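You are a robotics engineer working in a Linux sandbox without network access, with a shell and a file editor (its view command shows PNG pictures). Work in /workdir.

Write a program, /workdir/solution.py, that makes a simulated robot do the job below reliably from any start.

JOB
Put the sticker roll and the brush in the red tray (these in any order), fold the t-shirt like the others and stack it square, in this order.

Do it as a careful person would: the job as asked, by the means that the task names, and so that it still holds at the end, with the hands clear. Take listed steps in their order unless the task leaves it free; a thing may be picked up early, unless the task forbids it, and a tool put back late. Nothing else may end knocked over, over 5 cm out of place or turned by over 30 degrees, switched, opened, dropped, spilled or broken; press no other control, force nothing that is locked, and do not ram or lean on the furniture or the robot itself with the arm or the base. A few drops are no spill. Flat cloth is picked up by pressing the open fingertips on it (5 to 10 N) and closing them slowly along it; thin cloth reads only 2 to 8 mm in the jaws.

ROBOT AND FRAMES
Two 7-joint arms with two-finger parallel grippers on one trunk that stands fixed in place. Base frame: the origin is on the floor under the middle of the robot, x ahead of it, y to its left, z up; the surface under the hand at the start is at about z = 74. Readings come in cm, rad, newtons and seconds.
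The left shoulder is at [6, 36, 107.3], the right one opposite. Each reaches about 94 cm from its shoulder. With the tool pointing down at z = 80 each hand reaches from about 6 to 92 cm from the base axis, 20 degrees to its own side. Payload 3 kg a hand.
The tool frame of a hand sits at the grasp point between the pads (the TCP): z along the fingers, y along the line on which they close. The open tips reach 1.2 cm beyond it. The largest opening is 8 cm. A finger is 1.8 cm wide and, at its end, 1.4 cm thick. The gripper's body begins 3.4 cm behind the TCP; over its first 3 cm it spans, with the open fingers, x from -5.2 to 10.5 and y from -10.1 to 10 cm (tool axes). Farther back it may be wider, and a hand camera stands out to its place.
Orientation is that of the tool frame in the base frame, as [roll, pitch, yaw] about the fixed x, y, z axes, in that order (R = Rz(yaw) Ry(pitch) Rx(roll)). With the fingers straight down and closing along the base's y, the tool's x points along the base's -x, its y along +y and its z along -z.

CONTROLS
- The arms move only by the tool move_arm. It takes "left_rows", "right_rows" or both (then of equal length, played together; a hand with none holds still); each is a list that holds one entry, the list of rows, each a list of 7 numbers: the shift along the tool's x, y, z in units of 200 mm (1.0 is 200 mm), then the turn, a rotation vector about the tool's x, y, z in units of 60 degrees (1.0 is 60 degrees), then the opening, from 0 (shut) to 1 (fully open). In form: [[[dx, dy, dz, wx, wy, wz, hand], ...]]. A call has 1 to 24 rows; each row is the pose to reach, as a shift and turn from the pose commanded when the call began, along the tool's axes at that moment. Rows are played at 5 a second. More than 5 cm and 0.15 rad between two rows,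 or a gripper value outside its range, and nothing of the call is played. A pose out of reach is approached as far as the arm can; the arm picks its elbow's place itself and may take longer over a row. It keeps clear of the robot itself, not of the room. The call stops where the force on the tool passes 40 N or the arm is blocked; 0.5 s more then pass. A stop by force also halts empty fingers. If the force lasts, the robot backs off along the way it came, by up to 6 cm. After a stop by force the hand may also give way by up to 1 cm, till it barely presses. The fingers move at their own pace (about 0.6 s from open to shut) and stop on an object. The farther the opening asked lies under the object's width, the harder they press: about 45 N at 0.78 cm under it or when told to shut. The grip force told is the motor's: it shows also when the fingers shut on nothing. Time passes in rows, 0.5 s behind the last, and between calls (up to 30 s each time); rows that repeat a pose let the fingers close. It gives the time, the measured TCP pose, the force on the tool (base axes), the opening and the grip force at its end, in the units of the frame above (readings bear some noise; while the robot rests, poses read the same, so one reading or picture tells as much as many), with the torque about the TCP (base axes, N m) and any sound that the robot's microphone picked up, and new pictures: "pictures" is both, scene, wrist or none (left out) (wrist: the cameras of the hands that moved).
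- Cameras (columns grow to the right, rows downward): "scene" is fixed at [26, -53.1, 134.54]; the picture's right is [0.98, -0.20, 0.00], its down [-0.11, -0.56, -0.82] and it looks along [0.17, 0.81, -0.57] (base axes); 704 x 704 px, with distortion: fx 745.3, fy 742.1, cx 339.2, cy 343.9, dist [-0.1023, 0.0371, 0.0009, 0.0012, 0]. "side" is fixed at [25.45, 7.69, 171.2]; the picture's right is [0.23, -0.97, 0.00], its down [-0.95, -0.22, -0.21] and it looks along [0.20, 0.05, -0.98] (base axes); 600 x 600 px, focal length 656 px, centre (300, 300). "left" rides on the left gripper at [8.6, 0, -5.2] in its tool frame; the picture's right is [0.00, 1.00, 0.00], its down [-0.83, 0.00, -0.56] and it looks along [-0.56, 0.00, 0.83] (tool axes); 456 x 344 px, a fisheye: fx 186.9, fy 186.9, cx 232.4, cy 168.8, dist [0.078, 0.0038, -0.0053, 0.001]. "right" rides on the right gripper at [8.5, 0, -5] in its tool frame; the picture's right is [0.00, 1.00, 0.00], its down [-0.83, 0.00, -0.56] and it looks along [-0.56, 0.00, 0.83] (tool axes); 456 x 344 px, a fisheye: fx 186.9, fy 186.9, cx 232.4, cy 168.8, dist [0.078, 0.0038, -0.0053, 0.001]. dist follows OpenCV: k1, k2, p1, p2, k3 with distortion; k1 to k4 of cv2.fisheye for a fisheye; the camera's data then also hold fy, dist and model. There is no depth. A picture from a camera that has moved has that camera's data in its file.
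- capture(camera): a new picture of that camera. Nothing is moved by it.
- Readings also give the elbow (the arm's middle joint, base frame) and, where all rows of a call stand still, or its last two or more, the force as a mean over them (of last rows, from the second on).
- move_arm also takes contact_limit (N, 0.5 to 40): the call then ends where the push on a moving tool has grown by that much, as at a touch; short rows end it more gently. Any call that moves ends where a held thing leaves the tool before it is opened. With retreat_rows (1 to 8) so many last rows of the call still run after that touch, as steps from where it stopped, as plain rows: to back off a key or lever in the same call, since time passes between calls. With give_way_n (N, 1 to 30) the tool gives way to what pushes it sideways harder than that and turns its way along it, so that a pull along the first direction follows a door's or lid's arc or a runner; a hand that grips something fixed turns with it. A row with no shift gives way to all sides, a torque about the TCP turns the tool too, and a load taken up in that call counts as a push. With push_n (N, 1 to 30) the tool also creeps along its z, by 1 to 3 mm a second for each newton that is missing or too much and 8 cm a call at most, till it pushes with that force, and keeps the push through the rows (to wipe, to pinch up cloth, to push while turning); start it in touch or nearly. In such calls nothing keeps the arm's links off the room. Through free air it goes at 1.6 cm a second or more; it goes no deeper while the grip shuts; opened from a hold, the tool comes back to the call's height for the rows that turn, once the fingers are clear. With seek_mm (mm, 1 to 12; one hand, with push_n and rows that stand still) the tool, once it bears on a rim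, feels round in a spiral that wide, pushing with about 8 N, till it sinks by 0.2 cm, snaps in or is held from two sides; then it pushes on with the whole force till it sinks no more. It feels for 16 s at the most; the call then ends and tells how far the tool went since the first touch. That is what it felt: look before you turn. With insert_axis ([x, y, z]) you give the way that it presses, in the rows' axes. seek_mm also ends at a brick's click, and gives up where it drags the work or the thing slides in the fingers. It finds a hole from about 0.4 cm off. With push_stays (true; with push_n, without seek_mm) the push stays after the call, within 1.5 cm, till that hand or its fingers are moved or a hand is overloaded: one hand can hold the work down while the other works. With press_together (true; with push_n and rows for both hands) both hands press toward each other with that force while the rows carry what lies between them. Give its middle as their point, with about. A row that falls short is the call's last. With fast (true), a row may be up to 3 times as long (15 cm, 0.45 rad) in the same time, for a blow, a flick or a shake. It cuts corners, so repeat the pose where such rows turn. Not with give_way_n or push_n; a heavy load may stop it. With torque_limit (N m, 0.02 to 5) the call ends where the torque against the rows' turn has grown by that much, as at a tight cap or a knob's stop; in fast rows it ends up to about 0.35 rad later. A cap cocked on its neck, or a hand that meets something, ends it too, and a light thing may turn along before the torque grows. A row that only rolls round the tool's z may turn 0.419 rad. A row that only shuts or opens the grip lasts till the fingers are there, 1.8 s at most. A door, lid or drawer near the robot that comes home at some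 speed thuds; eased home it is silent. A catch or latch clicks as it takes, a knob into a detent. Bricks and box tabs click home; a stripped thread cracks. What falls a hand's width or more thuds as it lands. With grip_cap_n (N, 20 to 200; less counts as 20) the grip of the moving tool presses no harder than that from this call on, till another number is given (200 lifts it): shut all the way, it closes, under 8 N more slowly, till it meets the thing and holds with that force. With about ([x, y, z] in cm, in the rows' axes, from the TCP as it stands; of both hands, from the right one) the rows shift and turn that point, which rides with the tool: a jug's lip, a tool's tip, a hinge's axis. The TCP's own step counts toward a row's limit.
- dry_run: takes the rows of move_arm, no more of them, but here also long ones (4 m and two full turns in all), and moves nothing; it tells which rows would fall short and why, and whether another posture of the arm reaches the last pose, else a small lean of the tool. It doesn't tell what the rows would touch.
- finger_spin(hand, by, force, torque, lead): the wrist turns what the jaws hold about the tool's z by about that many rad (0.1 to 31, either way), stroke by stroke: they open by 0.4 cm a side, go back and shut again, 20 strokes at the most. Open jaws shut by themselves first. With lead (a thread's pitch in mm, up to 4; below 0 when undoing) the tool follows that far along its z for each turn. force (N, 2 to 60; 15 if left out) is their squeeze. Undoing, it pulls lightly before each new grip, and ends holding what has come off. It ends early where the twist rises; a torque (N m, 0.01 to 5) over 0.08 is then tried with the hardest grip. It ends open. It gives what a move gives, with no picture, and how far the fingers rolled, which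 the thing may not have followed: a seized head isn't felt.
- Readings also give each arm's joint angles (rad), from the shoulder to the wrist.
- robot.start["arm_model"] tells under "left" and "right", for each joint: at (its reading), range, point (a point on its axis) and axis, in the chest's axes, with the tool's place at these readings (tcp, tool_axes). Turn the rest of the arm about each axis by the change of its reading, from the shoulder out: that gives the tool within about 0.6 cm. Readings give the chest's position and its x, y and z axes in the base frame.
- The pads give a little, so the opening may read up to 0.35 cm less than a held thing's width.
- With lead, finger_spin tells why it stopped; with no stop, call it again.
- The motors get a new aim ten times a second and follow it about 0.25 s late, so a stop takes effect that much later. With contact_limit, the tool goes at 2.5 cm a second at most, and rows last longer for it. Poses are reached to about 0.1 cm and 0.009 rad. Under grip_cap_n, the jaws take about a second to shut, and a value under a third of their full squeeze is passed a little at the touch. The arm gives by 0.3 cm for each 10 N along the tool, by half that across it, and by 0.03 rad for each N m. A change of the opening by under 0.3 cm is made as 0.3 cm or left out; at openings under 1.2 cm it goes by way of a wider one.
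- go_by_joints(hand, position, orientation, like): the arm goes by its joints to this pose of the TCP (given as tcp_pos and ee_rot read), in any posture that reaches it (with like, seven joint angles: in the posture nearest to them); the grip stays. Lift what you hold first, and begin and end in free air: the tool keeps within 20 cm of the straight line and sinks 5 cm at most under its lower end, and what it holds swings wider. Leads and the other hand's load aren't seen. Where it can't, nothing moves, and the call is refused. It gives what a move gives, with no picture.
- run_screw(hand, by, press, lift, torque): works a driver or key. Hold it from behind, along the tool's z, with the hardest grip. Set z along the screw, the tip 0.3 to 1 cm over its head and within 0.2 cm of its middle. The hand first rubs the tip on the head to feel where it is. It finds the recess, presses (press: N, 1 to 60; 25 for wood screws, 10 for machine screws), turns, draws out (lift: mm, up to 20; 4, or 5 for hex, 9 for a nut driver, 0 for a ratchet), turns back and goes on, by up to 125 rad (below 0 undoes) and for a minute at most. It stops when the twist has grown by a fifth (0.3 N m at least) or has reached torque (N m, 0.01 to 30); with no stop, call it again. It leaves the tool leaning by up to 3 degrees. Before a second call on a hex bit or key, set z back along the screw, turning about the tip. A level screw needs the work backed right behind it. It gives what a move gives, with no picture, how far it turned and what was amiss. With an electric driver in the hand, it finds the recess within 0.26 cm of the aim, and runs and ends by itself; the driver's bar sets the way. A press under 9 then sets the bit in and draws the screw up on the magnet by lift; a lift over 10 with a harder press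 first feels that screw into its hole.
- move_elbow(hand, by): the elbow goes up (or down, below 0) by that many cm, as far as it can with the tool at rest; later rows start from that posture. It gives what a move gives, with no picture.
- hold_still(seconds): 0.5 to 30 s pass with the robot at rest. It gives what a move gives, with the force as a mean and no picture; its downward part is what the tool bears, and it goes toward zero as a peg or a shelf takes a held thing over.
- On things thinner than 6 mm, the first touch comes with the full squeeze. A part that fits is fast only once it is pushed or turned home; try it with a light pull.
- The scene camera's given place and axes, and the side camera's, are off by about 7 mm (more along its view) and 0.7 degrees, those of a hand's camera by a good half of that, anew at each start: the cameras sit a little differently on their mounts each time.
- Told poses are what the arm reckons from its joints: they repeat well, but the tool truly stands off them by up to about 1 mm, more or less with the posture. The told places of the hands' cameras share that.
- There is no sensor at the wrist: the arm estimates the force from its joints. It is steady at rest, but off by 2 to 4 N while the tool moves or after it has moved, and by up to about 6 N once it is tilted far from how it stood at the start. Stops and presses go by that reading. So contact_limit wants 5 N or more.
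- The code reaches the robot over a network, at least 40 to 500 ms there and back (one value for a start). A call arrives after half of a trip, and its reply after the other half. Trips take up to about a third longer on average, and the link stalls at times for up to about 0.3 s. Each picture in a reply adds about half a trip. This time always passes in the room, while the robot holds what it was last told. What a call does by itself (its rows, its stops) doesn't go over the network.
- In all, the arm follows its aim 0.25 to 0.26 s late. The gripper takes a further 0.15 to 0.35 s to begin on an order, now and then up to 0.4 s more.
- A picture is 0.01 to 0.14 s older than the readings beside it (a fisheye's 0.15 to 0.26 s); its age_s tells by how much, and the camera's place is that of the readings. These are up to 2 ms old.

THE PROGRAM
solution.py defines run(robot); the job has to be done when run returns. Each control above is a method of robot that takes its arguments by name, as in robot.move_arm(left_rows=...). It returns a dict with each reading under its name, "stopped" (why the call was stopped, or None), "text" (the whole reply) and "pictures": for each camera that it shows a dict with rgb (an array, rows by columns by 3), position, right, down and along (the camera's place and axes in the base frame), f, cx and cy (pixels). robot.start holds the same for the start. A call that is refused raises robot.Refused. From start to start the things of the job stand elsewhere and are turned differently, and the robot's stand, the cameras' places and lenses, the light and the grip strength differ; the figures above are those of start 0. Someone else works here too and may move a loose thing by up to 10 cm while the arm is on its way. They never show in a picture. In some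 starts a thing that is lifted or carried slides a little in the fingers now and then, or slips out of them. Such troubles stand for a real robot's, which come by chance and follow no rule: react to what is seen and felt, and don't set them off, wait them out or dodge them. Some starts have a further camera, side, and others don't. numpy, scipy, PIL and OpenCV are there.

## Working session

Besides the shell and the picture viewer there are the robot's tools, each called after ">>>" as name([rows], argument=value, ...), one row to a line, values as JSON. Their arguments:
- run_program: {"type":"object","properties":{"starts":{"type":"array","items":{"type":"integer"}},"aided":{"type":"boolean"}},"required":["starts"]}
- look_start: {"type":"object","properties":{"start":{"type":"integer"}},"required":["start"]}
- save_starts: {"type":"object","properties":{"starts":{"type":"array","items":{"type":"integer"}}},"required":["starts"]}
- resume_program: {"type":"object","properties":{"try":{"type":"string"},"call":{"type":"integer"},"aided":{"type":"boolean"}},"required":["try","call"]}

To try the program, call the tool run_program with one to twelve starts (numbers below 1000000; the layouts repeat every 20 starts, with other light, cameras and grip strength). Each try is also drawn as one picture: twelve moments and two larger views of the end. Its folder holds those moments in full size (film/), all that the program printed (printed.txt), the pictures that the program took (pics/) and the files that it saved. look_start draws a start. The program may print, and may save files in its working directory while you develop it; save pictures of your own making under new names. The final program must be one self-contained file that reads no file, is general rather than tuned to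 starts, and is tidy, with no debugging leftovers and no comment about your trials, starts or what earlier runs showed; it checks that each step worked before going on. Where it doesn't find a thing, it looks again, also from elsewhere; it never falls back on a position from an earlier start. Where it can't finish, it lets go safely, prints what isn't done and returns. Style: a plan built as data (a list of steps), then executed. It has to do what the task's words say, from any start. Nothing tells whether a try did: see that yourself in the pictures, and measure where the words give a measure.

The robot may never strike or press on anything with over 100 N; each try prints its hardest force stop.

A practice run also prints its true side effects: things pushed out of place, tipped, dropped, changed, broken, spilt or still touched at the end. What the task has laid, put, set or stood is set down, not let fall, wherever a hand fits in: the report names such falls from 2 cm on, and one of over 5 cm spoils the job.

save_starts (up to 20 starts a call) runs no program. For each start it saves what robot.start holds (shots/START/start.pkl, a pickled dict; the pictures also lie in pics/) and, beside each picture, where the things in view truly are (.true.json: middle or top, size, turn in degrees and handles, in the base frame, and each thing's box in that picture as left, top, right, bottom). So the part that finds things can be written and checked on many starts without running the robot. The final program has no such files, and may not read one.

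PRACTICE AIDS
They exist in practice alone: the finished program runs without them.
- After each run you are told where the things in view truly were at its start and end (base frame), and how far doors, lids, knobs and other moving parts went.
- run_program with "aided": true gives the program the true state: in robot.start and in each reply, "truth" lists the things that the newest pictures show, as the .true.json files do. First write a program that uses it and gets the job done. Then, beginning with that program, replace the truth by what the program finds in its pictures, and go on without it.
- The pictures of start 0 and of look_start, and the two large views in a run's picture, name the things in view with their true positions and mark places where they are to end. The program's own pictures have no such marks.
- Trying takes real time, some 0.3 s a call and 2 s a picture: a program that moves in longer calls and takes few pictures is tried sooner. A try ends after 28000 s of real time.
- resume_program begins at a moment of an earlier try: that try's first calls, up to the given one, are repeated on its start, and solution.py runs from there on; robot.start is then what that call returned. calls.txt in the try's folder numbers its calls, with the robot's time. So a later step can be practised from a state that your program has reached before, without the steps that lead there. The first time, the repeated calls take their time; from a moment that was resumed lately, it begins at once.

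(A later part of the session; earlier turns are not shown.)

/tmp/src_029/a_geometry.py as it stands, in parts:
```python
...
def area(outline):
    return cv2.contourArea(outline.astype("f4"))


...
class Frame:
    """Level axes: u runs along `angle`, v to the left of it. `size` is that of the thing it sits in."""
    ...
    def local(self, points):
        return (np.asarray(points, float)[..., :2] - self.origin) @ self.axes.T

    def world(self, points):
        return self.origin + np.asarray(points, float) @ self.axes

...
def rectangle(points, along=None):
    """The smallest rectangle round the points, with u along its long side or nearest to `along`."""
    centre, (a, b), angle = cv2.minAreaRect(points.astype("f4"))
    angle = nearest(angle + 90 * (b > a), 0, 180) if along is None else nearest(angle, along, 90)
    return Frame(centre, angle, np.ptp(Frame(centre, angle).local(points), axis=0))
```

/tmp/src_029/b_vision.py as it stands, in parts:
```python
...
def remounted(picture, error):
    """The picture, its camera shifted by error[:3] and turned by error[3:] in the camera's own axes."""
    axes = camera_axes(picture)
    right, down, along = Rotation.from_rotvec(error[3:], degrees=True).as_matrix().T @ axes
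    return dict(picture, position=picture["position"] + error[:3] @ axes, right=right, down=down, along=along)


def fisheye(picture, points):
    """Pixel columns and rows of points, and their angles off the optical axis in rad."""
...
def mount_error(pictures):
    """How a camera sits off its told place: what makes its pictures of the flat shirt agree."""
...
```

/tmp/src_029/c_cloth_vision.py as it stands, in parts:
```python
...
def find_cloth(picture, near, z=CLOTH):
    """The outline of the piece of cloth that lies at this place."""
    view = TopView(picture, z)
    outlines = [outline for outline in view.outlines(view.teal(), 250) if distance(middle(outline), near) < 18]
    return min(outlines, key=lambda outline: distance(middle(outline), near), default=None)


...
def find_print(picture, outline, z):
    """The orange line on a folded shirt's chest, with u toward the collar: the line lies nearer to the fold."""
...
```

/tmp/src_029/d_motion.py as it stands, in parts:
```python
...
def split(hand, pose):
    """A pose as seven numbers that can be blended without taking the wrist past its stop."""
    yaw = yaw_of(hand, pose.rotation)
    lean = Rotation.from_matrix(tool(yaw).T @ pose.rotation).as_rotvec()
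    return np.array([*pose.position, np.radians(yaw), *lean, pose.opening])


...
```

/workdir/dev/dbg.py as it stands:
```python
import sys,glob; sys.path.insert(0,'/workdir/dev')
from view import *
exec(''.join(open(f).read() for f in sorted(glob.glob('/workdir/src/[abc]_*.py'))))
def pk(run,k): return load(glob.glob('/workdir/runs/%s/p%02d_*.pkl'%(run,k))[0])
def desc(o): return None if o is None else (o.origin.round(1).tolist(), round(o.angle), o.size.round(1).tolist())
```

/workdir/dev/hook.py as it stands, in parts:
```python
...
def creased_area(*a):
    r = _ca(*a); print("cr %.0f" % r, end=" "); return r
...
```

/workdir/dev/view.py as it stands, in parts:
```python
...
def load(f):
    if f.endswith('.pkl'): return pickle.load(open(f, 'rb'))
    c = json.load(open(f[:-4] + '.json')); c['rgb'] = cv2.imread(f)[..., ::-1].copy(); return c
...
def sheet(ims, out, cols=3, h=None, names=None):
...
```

>>> run_program(starts=[260,261,262,263,264,265,266,267,268,269,270,271])

```text
start 260: the program ran to its end; ended at 358 s after 168 calls; force stops 0; side effects: none; picture: runs/029_start260/film.png
truly, at the start (base frame, cm): sticker roll middle [52.0, 18.7, 75.5], turned 73.0 degrees; red tray top [38.0, 28.0, 74.4], turned 90.0 degrees; brush middle [54.4, 41.2, 75.2], turned -155.0 degrees; teal t-shirt middle [55.9, -8.0, 74.2], its own corners (two of the hem, then the upper outer ends) [[29.9, -26.2, 74.2], [29.9, 10.2, 74.3], [68.6, 19.5, 74.3], [68.6, -35.4, 74.3]], the middle of its top edge [78.3, -8.0, 74.2], 100% lying open; red tray middle [38.0, 28.0, 75.5], turned -90.0 degrees
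truly, at the end (base frame, cm): sticker roll middle [38.1, 32.1, 75.9], turned 54.0 degrees; red tray top [38.0, 28.0, 74.4], turned 90.0 degrees; brush middle [37.9, 24.8, 75.6], turned 180.0 degrees; teal t-shirt middle [41.8, -47.7, 79.1], its own corners (two of the hem, then the upper outer ends) [[53.6, -43.4, 79.2], [54.4, -52.2, 79.0], [43.8, -41.6, 79.5], [44.9, -53.2, 79.1]], the middle of its top edge [53.7, -47.1, 79.4], 28% lying open; folded teal t-shirt middle [42.2, -47.9, 77.1], turned -90.0 degrees; red tray middle [38.0, 28.0, 75.5], turned -90.0 degrees; folded teal t-shirt middle [43.5, -47.6, 75.0], turned -92.0 degrees; box lid middle [86.0, 44.0, 84.2], turned -86.0 degrees
Done

start 261: the program ran to its end; ended at 333 s after 167 calls; force stops 0; side effects: none; picture: runs/029_start261/film.png
truly, at the start (base frame, cm): sticker roll middle [58.7, 4.5, 75.5], turned 97.0 degrees; red tray top [43.0, 13.0, 74.4], turned 90.0 degrees; brush middle [59.5, 21.5, 75.2], turned -55.0 degrees; teal t-shirt middle [60.9, -23.0, 74.2], its own corners (two of the hem, then the upper outer ends) [[34.9, -41.2, 74.2], [34.9, -4.8, 74.3], [73.6, 4.5, 74.3], [73.6, -50.5, 74.3]], the middle of its top edge [83.3, -23.0, 74.2], 100% lying open; box lid middle [91.0, 29.0, 84.2], turned -86.0 degrees; red tray middle [43.0, 13.0, 75.5], turned -90.0 degrees; shoe box middle [91.0, 29.0, 79.8], turned -86.0 degrees; folded teal t-shirt middle [48.6, -61.2, 77.1], turned -97.0 degrees; folded teal t-shirt middle [49.5, -61.6, 75.0], turned -100.0 degrees
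truly, at the end (base frame, cm): sticker roll middle [43.1, 16.8, 75.9], turned 76.0 degrees; red tray top [43.0, 13.0, 74.4], turned 90.0 degrees; brush middle [43.1, 10.2, 75.6], turned 0.0 degrees; teal t-shirt middle [48.1, -61.4, 79.1], its own corners (two of the hem, then the upper outer ends) [[60.7, -58.3, 79.0], [59.8, -67.0, 79.0], [51.5, -56.0, 79.6], [49.7, -67.1, 79.1]], the middle of its top edge [59.9, -63.3, 79.0], 28% lying open; red tray middle [43.0, 13.0, 75.5], turned -90.0 degrees; folded teal t-shirt middle [48.2, -61.2, 77.1], turned -97.0 degrees; folded teal t-shirt middle [49.5, -61.6, 75.0], turned -100.0 degrees; box lid middle [91.0, 29.0, 84.2], turned -86.0 degrees
Done

start 262: the program ran to its end; ended at 316 s after 167 calls; force stops 0; side effects: none; picture: runs/029_start262/film.png
truly, at the start (base frame, cm): sticker roll middle [59.9, 9.1, 75.5], turned 88.0 degrees; red tray top [43.0, 13.0, 74.4], turned 90.0 degrees; brush middle [64.0, 18.9, 75.2], turned 26.0 degrees; teal t-shirt middle [60.9, -23.0, 74.2], its own corners (two of the hem, then the upper outer ends) [[34.9, -41.2, 74.2], [34.9, -4.8, 74.3], [73.6, 4.5, 74.3], [73.6, -50.4, 74.3]], the middle of its top edge [83.3, -23.0, 74.2], 100% lying open; red tray middle [43.0, 13.0, 75.5], turned -90.0 degrees; box lid middle [91.0, 29.0, 84.2], turned -86.0 degrees
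truly, at the end (base frame, cm): sticker roll middle [43.1, 10.6, 75.9], turned 69.0 degrees; red tray top [43.0, 13.0, 74.4], turned 90.0 degrees; brush middle [43.0, 15.9, 75.6], turned -1.0 degrees; teal t-shirt middle [51.2, -65.8, 79.1], its own corners (two of the hem, then the upper outer ends) [[64.4, -61.5, 79.2], [62.8, -72.1, 79.2], [55.6, -61.2, 79.4], [53.0, -71.8, 79.1]], the middle of its top edge [62.6, -68.1, 78.9], 29% lying open; red tray middle [43.0, 13.0, 75.5], turned -90.0 degrees; folded teal t-shirt middle [51.9, -65.7, 77.1], turned -97.0 degrees; folded teal t-shirt middle [52.9, -66.0, 75.0], turned -100.0 degrees; box lid middle [91.0, 29.0, 84.2], turned -86.0 degrees
Done

start 263: the program ran to its end; ended at 336 s after 176 calls; force stops 0; side effects: none; picture: runs/029_start263/film.png
truly, at the start (base frame, cm): sticker roll middle [58.1, 15.0, 75.5], turned 82.0 degrees; red tray top [43.0, 18.0, 74.4], turned 90.0 degrees; brush middle [74.8, 15.4, 75.2], turned -83.0 degrees; teal t-shirt middle [60.9, -18.0, 74.2], its own corners (two of the hem, then the upper outer ends) [[34.9, -36.2, 74.2], [34.9, 0.2, 74.3], [73.6, 9.5, 74.3], [73.6, -45.4, 74.3]], the middle of its top edge [83.3, -18.0, 74.2], 100% lying open; red tray middle [43.0, 18.0, 75.5], turned -90.0 degrees; folded teal t-shirt middle [46.4, -50.5, 77.1], turned -92.0 degrees; folded teal t-shirt middle [47.3, -50.4, 75.0], turned -94.0 degrees; box lid middle [91.0, 34.0, 84.2], turned -86.0 degrees
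truly, at the end (base frame, cm): sticker roll middle [42.9, 22.0, 75.9], turned 61.0 degrees; red tray top [43.0, 18.0, 74.4], turned 90.0 degrees; brush middle [43.2, 14.9, 75.6], turned -180.0 degrees; teal t-shirt middle [45.9, -50.8, 79.1], its own corners (two of the hem, then the upper outer ends) [[58.4, -46.1, 78.7], [58.3, -55.7, 78.9], [47.9, -44.5, 79.6], [48.3, -56.7, 79.1]], the middle of its top edge [57.6, -51.3, 78.8], 27% lying open; red tray middle [43.0, 18.0, 75.5], turned -90.0 degrees; folded teal t-shirt middle [45.9, -50.5, 77.1], turned -92.0 degrees; folded teal t-shirt middle [47.1, -50.4, 75.0], turned -94.0 degrees; box lid middle [91.0, 34.0, 84.2], turned -86.0 degrees
Done

start 264: the program ran to its end; ended at 325 s after 175 calls; force stops 0; side effects: none; picture: runs/029_start264/film.png
truly, at the start (base frame, cm): sticker roll middle [56.6, 7.9, 75.5], turned 106.0 degrees; red tray top [43.0, 13.0, 74.4], turned 90.0 degrees; brush middle [59.9, 25.4, 75.2], turned 149.0 degrees; teal t-shirt middle [60.9, -23.0, 74.2], its own corners (two of the hem, then the upper outer ends) [[34.9, -41.2, 74.2], [34.9, -4.8, 74.3], [73.6, 4.5, 74.3], [73.6, -50.4, 74.3]], the middle of its top edge [83.3, -23.0, 74.2], 100% lying open; red tray middle [43.0, 13.0, 75.5], turned -90.0 degrees; box lid middle [91.0, 29.0, 84.2], turned -86.0 degrees
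truly, at the end (base frame, cm): sticker roll middle [42.9, 15.4, 75.9], turned 84.0 degrees; red tray top [43.0, 13.0, 74.4], turned 90.0 degrees; brush middle [42.8, 9.9, 75.6], turned 180.0 degrees; teal t-shirt middle [52.1, -65.9, 79.1], its own corners (two of the hem, then the upper outer ends) [[61.2, -55.5, 78.9], [64.5, -64.7, 79.2], [52.1, -59.1, 79.6], [56.2, -70.4, 79.2]], the middle of its top edge [63.0, -61.3, 78.9], 28% lying open; red tray middle [43.0, 13.0, 75.5], turned -90.0 degrees; folded teal t-shirt middle [53.1, -66.0, 77.1], turned -68.0 degrees; folded teal t-shirt middle [53.9, -65.0, 75.0], turned -71.0 degrees; box lid middle [91.0, 29.0, 84.2], turned -86.0 degrees
Done

start 265: the program ran to its end; ended at 339 s after 176 calls; force stops 0; side effects: none; picture: runs/029_start265/film.png
truly, at the start (base frame, cm): sticker roll middle [65.5, 8.5, 75.5], turned -83.0 degrees; red tray top [38.0, 13.0, 74.4], turned 90.0 degrees; brush middle [53.2, 7.6, 75.2], turned 74.0 degrees; teal t-shirt middle [55.9, -23.0, 74.2], its own corners (two of the hem, then the upper outer ends) [[29.9, -41.2, 74.2], [29.9, -4.8, 74.3], [68.6, 4.5, 74.3], [68.6, -50.4, 74.3]], the middle of its top edge [78.3, -23.0, 74.2], 100% lying open; box lid middle [86.0, 29.0, 84.2], turned -86.0 degrees; red tray middle [38.0, 13.0, 75.5], turned -90.0 degrees; shoe box middle [86.0, 29.0, 79.8], turned -86.0 degrees
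truly, at the end (base frame, cm): sticker roll middle [38.0, 9.9, 75.9], turned -104.0 degrees; red tray top [38.0, 13.0, 74.4], turned 90.0 degrees; brush middle [37.9, 15.8, 75.6], turned -180.0 degrees; teal t-shirt middle [47.0, -64.9, 79.1], its own corners (two of the hem, then the upper outer ends) [[58.9, -59.4, 79.2], [60.1, -67.6, 79.2], [48.5, -58.6, 79.5], [50.1, -70.2, 79.1]], the middle of its top edge [58.5, -63.4, 79.0], 28% lying open; red tray middle [38.0, 13.0, 75.5], turned -90.0 degrees; folded teal t-shirt middle [47.8, -64.8, 77.1], turned -84.0 degrees; folded teal t-shirt middle [49.1, -63.8, 75.0], turned -86.0 degrees; box lid middle [86.0, 29.0, 84.2], turned -86.0 degrees; shoe box middle [86.0, 29.0, 79.8], turned -86.0 degrees
Done

start 266: the program ran to its end; ended at 320 s after 169 calls; force stops 0; side effects: none; picture: runs/029_start266/film.png
truly, at the start (base frame, cm): sticker roll middle [53.6, 15.4, 75.5], turned 80.0 degrees; red tray top [38.0, 28.0, 74.4], turned 90.0 degrees; brush middle [62.7, 35.1, 75.2], turned -139.0 degrees; teal t-shirt middle [55.9, -8.0, 74.2], its own corners (two of the hem, then the upper outer ends) [[29.9, -26.2, 74.2], [29.9, 10.2, 74.3], [68.6, 19.5, 74.3], [68.6, -35.5, 74.3]], the middle of its top edge [78.3, -8.0, 74.2], 100% lying open; red tray middle [38.0, 28.0, 75.5], turned -90.0 degrees; box lid middle [86.0, 44.0, 84.2], turned -86.0 degrees; shoe box middle [86.0, 44.0, 79.8], turned -86.0 degrees; folded teal t-shirt middle [44.1, -44.3, 77.1], turned -89.0 degrees; folded teal t-shirt middle [45.0, -43.9, 75.0], turned -91.0 degrees
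truly, at the end (base frame, cm): sticker roll middle [38.1, 30.9, 75.9], turned 75.0 degrees; red tray top [38.0, 28.0, 74.4], turned 90.0 degrees; brush middle [38.1, 24.7, 75.6], turned -180.0 degrees; teal t-shirt middle [42.9, -44.0, 79.1], its own corners (two of the hem, then the upper outer ends) [[55.0, -38.5, 79.5], [56.7, -49.4, 79.1], [46.0, -39.2, 80.0], [45.5, -49.9, 79.1]], the middle of its top edge [53.7, -43.2, 78.7], 29% lying open; folded teal t-shirt middle [44.1, -44.3, 77.1], turned -89.0 degrees; folded teal t-shirt middle [45.0, -43.9, 75.0], turned -91.0 degrees; red tray middle [38.0, 28.0, 75.5], turned -90.0 degrees; box lid middle [86.0, 44.0, 84.2], turned -86.0 degrees
Done

start 267: the program ran to its end; ended at 382 s after 180 calls; force stops 0; side effects: none; picture: runs/029_start267/film.png
truly, at the start (base frame, cm): sticker roll middle [60.4, 18.7, 75.5], turned -51.0 degrees; red tray top [38.0, 23.0, 74.4], turned 90.0 degrees; brush middle [65.0, 30.4, 75.2], turned 111.0 degrees; teal t-shirt middle [55.9, -13.0, 74.2], its own corners (two of the hem, then the upper outer ends) [[29.9, -31.2, 74.2], [29.9, 5.2, 74.3], [68.6, 14.5, 74.3], [68.6, -40.4, 74.3]], the middle of its top edge [78.3, -13.0, 74.2], 100% lying open; red tray middle [38.0, 23.0, 75.5], turned -90.0 degrees; box lid middle [86.0, 39.0, 84.2], turned -86.0 degrees; shoe box middle [86.0, 39.0, 79.8], turned -86.0 degrees
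truly, at the end (base frame, cm): sticker roll middle [37.9, 20.1, 75.9], turned -71.0 degrees; red tray top [38.0, 23.0, 74.4], turned 90.0 degrees; brush middle [37.9, 25.9, 75.6], turned -180.0 degrees; teal t-shirt middle [51.7, -55.5, 79.2], its own corners (two of the hem, then the upper outer ends) [[61.0, -46.0, 78.8], [64.6, -52.7, 79.0], [50.7, -49.6, 79.9], [56.5, -59.5, 79.1]], the middle of its top edge [61.6, -50.0, 79.4], 28% lying open; red tray middle [38.0, 23.0, 75.5], turned -90.0 degrees; folded teal t-shirt middle [53.0, -55.2, 75.0], turned -66.0 degrees; box lid middle [86.0, 39.0, 84.2], turned -86.0 degrees
Trying to put the brush in the tray: the brush is not in the fingers
Done

start 268: the program ran to its end; ended at 406 s after 177 calls; force stops 0; side effects: none; picture: runs/029_start268/film.png
truly, at the start (base frame, cm): sticker roll middle [64.2, 17.0, 75.5], turned 45.0 degrees; red tray top [43.0, 18.0, 74.4], turned 90.0 degrees; brush middle [65.8, 30.6, 75.2], turned -131.0 degrees; teal t-shirt middle [60.9, -18.0, 74.2], its own corners (two of the hem, then the upper outer ends) [[34.9, -36.2, 74.2], [34.9, 0.2, 74.3], [73.6, 9.5, 74.3], [73.6, -45.4, 74.3]], the middle of its top edge [83.3, -18.0, 74.2], 100% lying open; red tray middle [43.0, 18.0, 75.5], turned -90.0 degrees; box lid middle [91.0, 34.0, 84.2], turned -86.0 degrees; shoe box middle [91.0, 34.0, 79.8], turned -86.0 degrees
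truly, at the end (base frame, cm): sticker roll middle [43.0, 21.9, 75.9], turned 24.0 degrees; red tray top [43.0, 18.0, 74.4], turned 90.0 degrees; brush middle [42.8, 14.7, 75.6], turned -180.0 degrees; teal t-shirt middle [52.9, -58.4, 79.2], its own corners (two of the hem, then the upper outer ends) [[64.3, -52.0, 79.1], [66.1, -62.3, 78.9], [56.3, -53.0, 79.6], [55.4, -63.3, 79.2]], the middle of its top edge [64.4, -58.1, 79.6], 28% lying open; red tray middle [43.0, 18.0, 75.5], turned -90.0 degrees; folded teal t-shirt middle [53.3, -58.3, 77.1], turned -87.0 degrees; folded teal t-shirt middle [54.6, -57.6, 75.0], turned -89.0 degrees; box lid middle [91.0, 34.0, 84.2], turned -86.0 degrees
Done

start 269: the program ran to its end; ended at 338 s after 175 calls; force stops 0; side effects: none; picture: runs/029_start269/film.png
truly, at the start (base frame, cm): sticker roll middle [36.0, 33.6, 75.5], turned 97.0 degrees; red tray top [33.0, 18.0, 74.4], turned 90.0 degrees; brush middle [55.9, 21.9, 75.2], turned 162.0 degrees; teal t-shirt middle [50.9, -18.0, 74.2], its own corners (two of the hem, then the upper outer ends) [[24.9, -36.2, 74.2], [24.9, 0.2, 74.3], [63.6, 9.5, 74.3], [63.6, -45.4, 74.3]], the middle of its top edge [73.3, -18.0, 74.2], 100% lying open; red tray middle [33.0, 18.0, 75.5], turned -90.0 degrees; box lid middle [81.0, 34.0, 84.2], turned -86.0 degrees; shoe box middle [81.0, 34.0, 79.8], turned -86.0 degrees
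truly, at the end (base frame, cm): sticker roll middle [33.2, 20.6, 75.9], turned 76.0 degrees; red tray top [33.0, 18.0, 74.4], turned 90.0 degrees; brush middle [33.1, 14.9, 75.6], turned -179.0 degrees; teal t-shirt middle [37.2, -58.1, 79.1], its own corners (two of the hem, then the upper outer ends) [[48.1, -49.8, 79.1], [48.8, -59.3, 79.2], [38.3, -51.2, 79.6], [39.8, -63.3, 79.1]], the middle of its top edge [49.2, -55.0, 78.6], 29% lying open; red tray middle [33.0, 18.0, 75.5], turned -90.0 degrees; folded teal t-shirt middle [37.6, -58.0, 77.1], turned -82.0 degrees; folded teal t-shirt middle [39.1, -56.9, 75.0], turned -84.0 degrees; box lid middle [81.0, 34.0, 84.2], turned -86.0 degrees; shoe box middle [81.0, 34.0, 79.8], turned -86.0 degrees
Done

start 270: the program ran to its end; ended at 366 s after 161 calls; force stops 0; side effects: none; picture: runs/029_start270/film.png
truly, at the start (base frame, cm): sticker roll middle [42.2, 23.0, 75.5], turned 29.0 degrees; red tray top [48.8, 38.5, 74.4], turned 79.0 degrees; brush middle [63.7, 34.6, 75.2], turned 157.0 degrees; teal t-shirt middle [60.9, -8.0, 74.2], its own corners (two of the hem, then the upper outer ends) [[34.9, -26.2, 74.2], [34.9, 10.2, 74.3], [73.6, 19.5, 74.3], [73.6, -35.5, 74.3]], the middle of its top edge [83.3, -8.0, 74.2], 100% lying open; red tray middle [48.8, 38.5, 75.5], turned -101.0 degrees
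truly, at the end (base frame, cm): sticker roll middle [49.3, 41.3, 75.9], turned -1.0 degrees; red tray top [48.8, 38.5, 74.4], turned 79.0 degrees; brush middle [48.1, 35.4, 75.6], turned 169.0 degrees; teal t-shirt middle [56.6, -49.2, 79.1], its own corners (two of the hem, then the upper outer ends) [[68.5, -44.3, 79.3], [68.8, -53.1, 79.0], [60.5, -45.0, 79.5], [59.3, -54.3, 79.2]], the middle of its top edge [68.4, -47.9, 79.2], 28% lying open; red tray middle [48.8, 38.5, 75.5], turned -101.0 degrees; folded teal t-shirt middle [57.0, -50.0, 77.1], turned -89.0 degrees; folded teal t-shirt middle [58.1, -49.6, 75.0], turned -92.0 degrees
Done

start 271: the program ran to its end; ended at 324 s after 177 calls; force stops 0; side effects: none; picture: runs/029_start271/film.png
truly, at the start (base frame, cm): sticker roll middle [51.6, 15.4, 75.5], turned 71.0 degrees; red tray top [33.0, 23.0, 74.4], turned 90.0 degrees; brush middle [48.0, 24.9, 75.2], turned -17.0 degrees; teal t-shirt middle [50.9, -13.0, 74.2], its own corners (two of the hem, then the upper outer ends) [[24.9, -31.2, 74.2], [24.9, 5.2, 74.3], [63.6, 14.5, 74.3], [63.6, -40.4, 74.3]], the middle of its top edge [73.3, -13.0, 74.2], 100% lying open; box lid middle [81.0, 39.0, 84.2], turned -86.0 degrees; shoe box middle [81.0, 39.0, 79.8], turned -86.0 degrees; red tray middle [33.0, 23.0, 75.5], turned -90.0 degrees
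truly, at the end (base frame, cm): sticker roll middle [33.1, 25.3, 75.9], turned 50.0 degrees; red tray top [33.0, 23.0, 74.4], turned 90.0 degrees; brush middle [33.1, 19.8, 75.6], turned 1.0 degrees; teal t-shirt middle [36.4, -52.2, 79.2], its own corners (two of the hem, then the upper outer ends) [[48.1, -45.0, 79.0], [49.1, -55.8, 78.8], [38.0, -46.4, 79.5], [40.7, -56.5, 79.2]], the middle of its top edge [48.1, -51.1, 78.9], 28% lying open; red tray middle [33.0, 23.0, 75.5], turned -90.0 degrees; folded teal t-shirt middle [36.8, -52.9, 77.1], turned -85.0 degrees; folded teal t-shirt middle [38.4, -52.0, 75.0], turned -87.0 degrees; box lid middle [81.0, 39.0, 84.2], turned -86.0 degrees; shoe box middle [81.0, 39.0, 79.8], turned -86.0 degrees
Done
```

```bash
cd /workdir; ls runs/029_start267/pics | head -8; ls runs/029_start267/pics | tail -4; cat > dev/fin.py <<'E'
# fin.py batch 'start:x,y,turn ...' : the last picture from above, in the frame of the pile's true top shirt
exec(open('/workdir/dev/dbg.py').read())
true={int(a.split(':')[0]):eval(a.split(':')[1]) for a in sys.argv[2].split()}
ims=[];names=[]
for r in sorted(glob.glob('/workdir/runs/'+sys.argv[1]+'_*')):
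    s=int(r.split('start')[1]); fs=[f for f in sorted(glob.glob(r+'/pics/*_right.png')) if '000_' not in f]
    ld=lambda f:{k:(np.array(v) if isinstance(v,list) else v) for k,v in load(f).items()}
    err=mount_error([ld(f) for f in fs[:3]]); p=remounted(ld(fs[-1]),err)
    x,y,a=true[s]; body=Frame((x,y),a+90,(24.4,21.5))
    o=find_cloth(p,body.origin,79.2); u,v=body.local(o).T; ch=find_print(p,o,79.2); box=rectangle(o,body.angle)
    print(s,'beyond pile: collar %.1f fold %.1f left %.1f right %.1f | outline %.1f x %.1f turned %.1f fill %.2f | collar off %.1f | creased %.0f'%(u.max()-12.2,-u.min()-12.2,v.max()-10.75,-v.min()-10.75,*box.size,box.angle-body.angle,area(o)/box.size.prod(),body.local(ch.world([17,0]))[1],creased_area(p,o,79.2)))
    k=11.5; g=np.arange(16,-16,-1/k); U,V=np.meshgrid(g,g,indexing='ij'); c,rw,_=fisheye(p,np.dstack([body.world(np.dstack([U,V])),np.full(U.shape,79.2)]))
    im=cv2.remap(np.ascontiguousarray(p['rgb']),c.astype('f4'),rw.astype('f4'),cv2.INTER_CUBIC); im=np.clip(255*(im/255.)**.75,0,255).astype('u1')
    for m,col in((0,(255,255,0)),(2.5,(255,0,255))): cv2.rectangle(im,(int((16-10.75-m)*k),int((16-12.2-m)*k)),(int((16+10.75+m)*k),int((16+12.2+m)*k)),col,1)
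    ims.append(im); names.append(str(s))
sheet(ims,'/workdir/v/a.jpg',4,None,names)
E
python3 dev/fin.py 029 "260:42.2,-47.9,-90 261:48.2,-61.2,-97 262:51.9,-65.7,-97 263:45.9,-50.5,-92 264:53.1,-66.0,-68 265:47.8,-64.8,-84 266:44.1,-44.3,-89 267:52.2,-56.1,-64 268:53.3,-58.3,-87 269:37.6,-58.0,-82 270:57.0,-50.0,-89 271:36.8,-52.9,-85"
```

```text
000_left.json
000_left.png
000_right.json
000_right.png
000_scene.json
000_scene.png
000_side.json
000_side.png
214_right.json
214_right.png
216_right.json
216_right.png
260 beyond pile: collar 1.0 fold 0.1 left 0.6 right -0.3 | outline 25.2 x 21.8 turned 2.5 fill 0.91 | collar off 0.6 | creased 12
261 beyond pile: collar 1.3 fold -0.3 left -0.0 right 0.3 | outline 25.4 x 21.8 turned 0.2 fill 0.91 | collar off -0.9 | creased 7
262 beyond pile: collar 0.3 fold 0.4 left 0.3 right 0.3 | outline 24.9 x 22.2 turned -1.5 fill 0.92 | collar off -0.9 | creased 16
263 beyond pile: collar 1.3 fold -0.5 left -0.1 right 0.3 | outline 25.0 x 21.3 turned 2.0 fill 0.93 | collar off -1.0 | creased 9
264 beyond pile: collar 0.6 fold 0.6 left 1.0 right -0.4 | outline 25.4 x 21.8 turned 2.3 fill 0.91 | collar off 1.0 | creased 19
265 beyond pile: collar 0.3 fold 0.2 left -0.0 right -0.1 | outline 24.8 x 21.3 turned 0.7 fill 0.94 | collar off 0.0 | creased 12
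266 beyond pile: collar 0.8 fold 0.5 left 1.2 right -0.2 | outline 25.0 x 22.2 turned 4.9 fill 0.92 | collar off 1.2 | creased 26
267 beyond pile: collar 0.9 fold -0.3 left 1.3 right -0.8 | outline 24.8 x 21.6 turned 2.6 fill 0.92 | collar off 1.6 | creased 10
268 beyond pile: collar 0.8 fold 0.1 left 0.2 right 0.2 | outline 25.0 x 21.9 turned 3.0 fill 0.91 | collar off -1.1 | creased 8
269 beyond pile: collar 0.9 fold -0.0 left 0.8 right 0.2 | outline 25.4 x 22.0 turned 1.7 fill 0.91 | collar off 1.2 | creased 8
270 beyond pile: collar 1.1 fold 0.2 left 1.5 right -0.8 | outline 25.4 x 22.1 turned 3.1 fill 0.89 | collar off 2.0 | creased 9
271 beyond pile: collar 0.8 fold 0.1 left 1.5 right -0.5 | outline 25.1 x 22.3 turned 2.4 fill 0.90 | collar off 0.2 | creased 4
```

View /workdir/v/a.jpg

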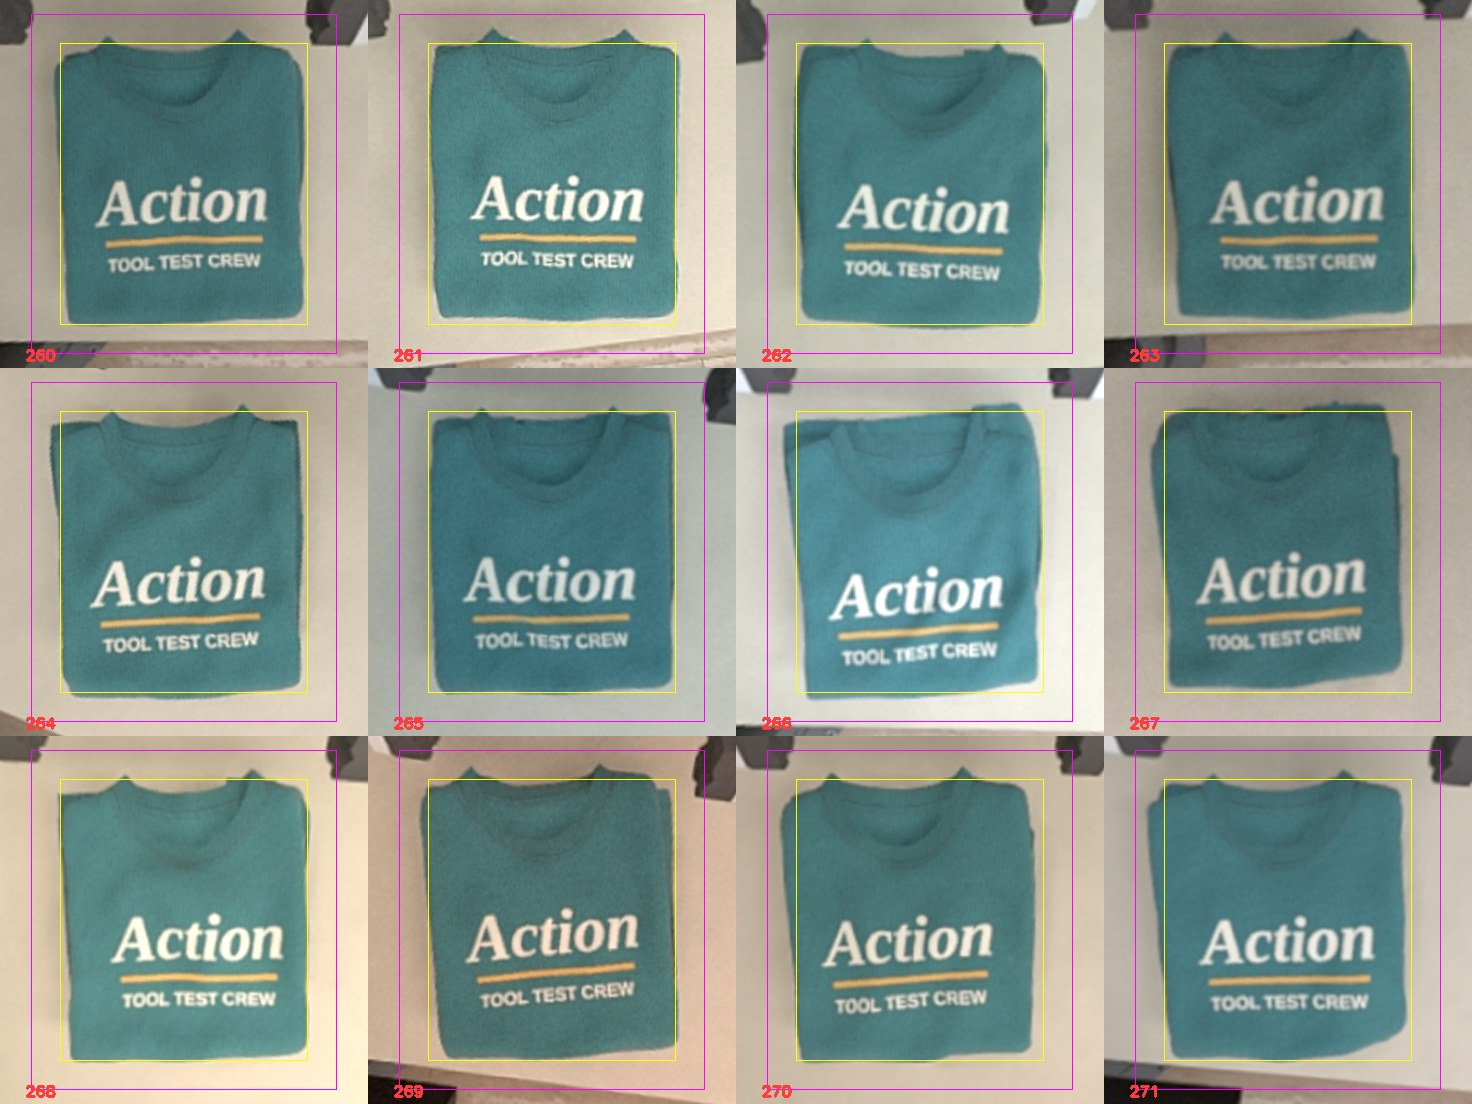

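```bash
cd /workdir; ls; md5sum solution.py; wc -l solution.py; ls runs 2>/dev/null | tail -5; cat dev/fin.py | head -60
```

```text
build.sh
dev
pics
runs
shots
solution.py
src
start0
v
9fc704f458aef7399a22cd516fe8cb64  solution.py
1197 solution.py
029_start267
029_start268
029_start269
029_start270
029_start271
# fin.py batch 'start:x,y,turn ...' : the last picture from above, in the frame of the pile's true top shirt
exec(open('/workdir/dev/dbg.py').read())
true={int(a.split(':')[0]):eval(a.split(':')[1]) for a in sys.argv[2].split()}
ims=[];names=[]
for r in sorted(glob.glob('/workdir/runs/'+sys.argv[1]+'_*')):
    s=int(r.split('start')[1]); fs=[f for f in sorted(glob.glob(r+'/pics/*_right.png')) if '000_' not in f]
    ld=lambda f:{k:(np.array(v) if isinstance(v,list) else v) for k,v in load(f).items()}
    err=mount_error([ld(f) for f in fs[:3]]); p=remounted(ld(fs[-1]),err)
    x,y,a=true[s]; body=Frame((x,y),a+90,(24.4,21.5))
    o=find_cloth(p,body.origin,79.2); u,v=body.local(o).T; ch=find_print(p,o,79.2); box=rectangle(o,body.angle)
    print(s,'beyond pile: collar %.1f fold %.1f left %.1f right %.1f | outline %.1f x %.1f turned %.1f fill %.2f | collar off %.1f | creased %.0f'%(u.max()-12.2,-u.min()-12.2,v.max()-10.75,-v.min()-10.75,*box.size,box.angle-body.angle,area(o)/box.size.prod(),body.local(ch.world([17,0]))[1],creased_area(p,o,79.2)))
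    k=11.5; g=np.arange(16,-16,-1/k); U,V=np.meshgrid(g,g,indexing='ij'); c,rw,_=fisheye(p,np.dstack([body.world(np.dstack([U,V])),np.full(U.shape,79.2)]))
    im=cv2.remap(np.ascontiguousarray(p['rgb']),c.astype('f4'),rw.astype('f4'),cv2.INTER_CUBIC); im=np.clip(255*(im/255.)**.75,0,255).astype('u1')
    for m,col in((0,(255,255,0)),(2.5,(255,0,255))): cv2.rectangle(im,(int((16-10.75-m)*k),int((16-12.2-m)*k)),(int((16+10.75+m)*k),int((16+12.2+m)*k)),col,1)
    ims.append(im); names.append(str(s))
sheet(ims,'/workdir/v/a.jpg',4,None,names)
```

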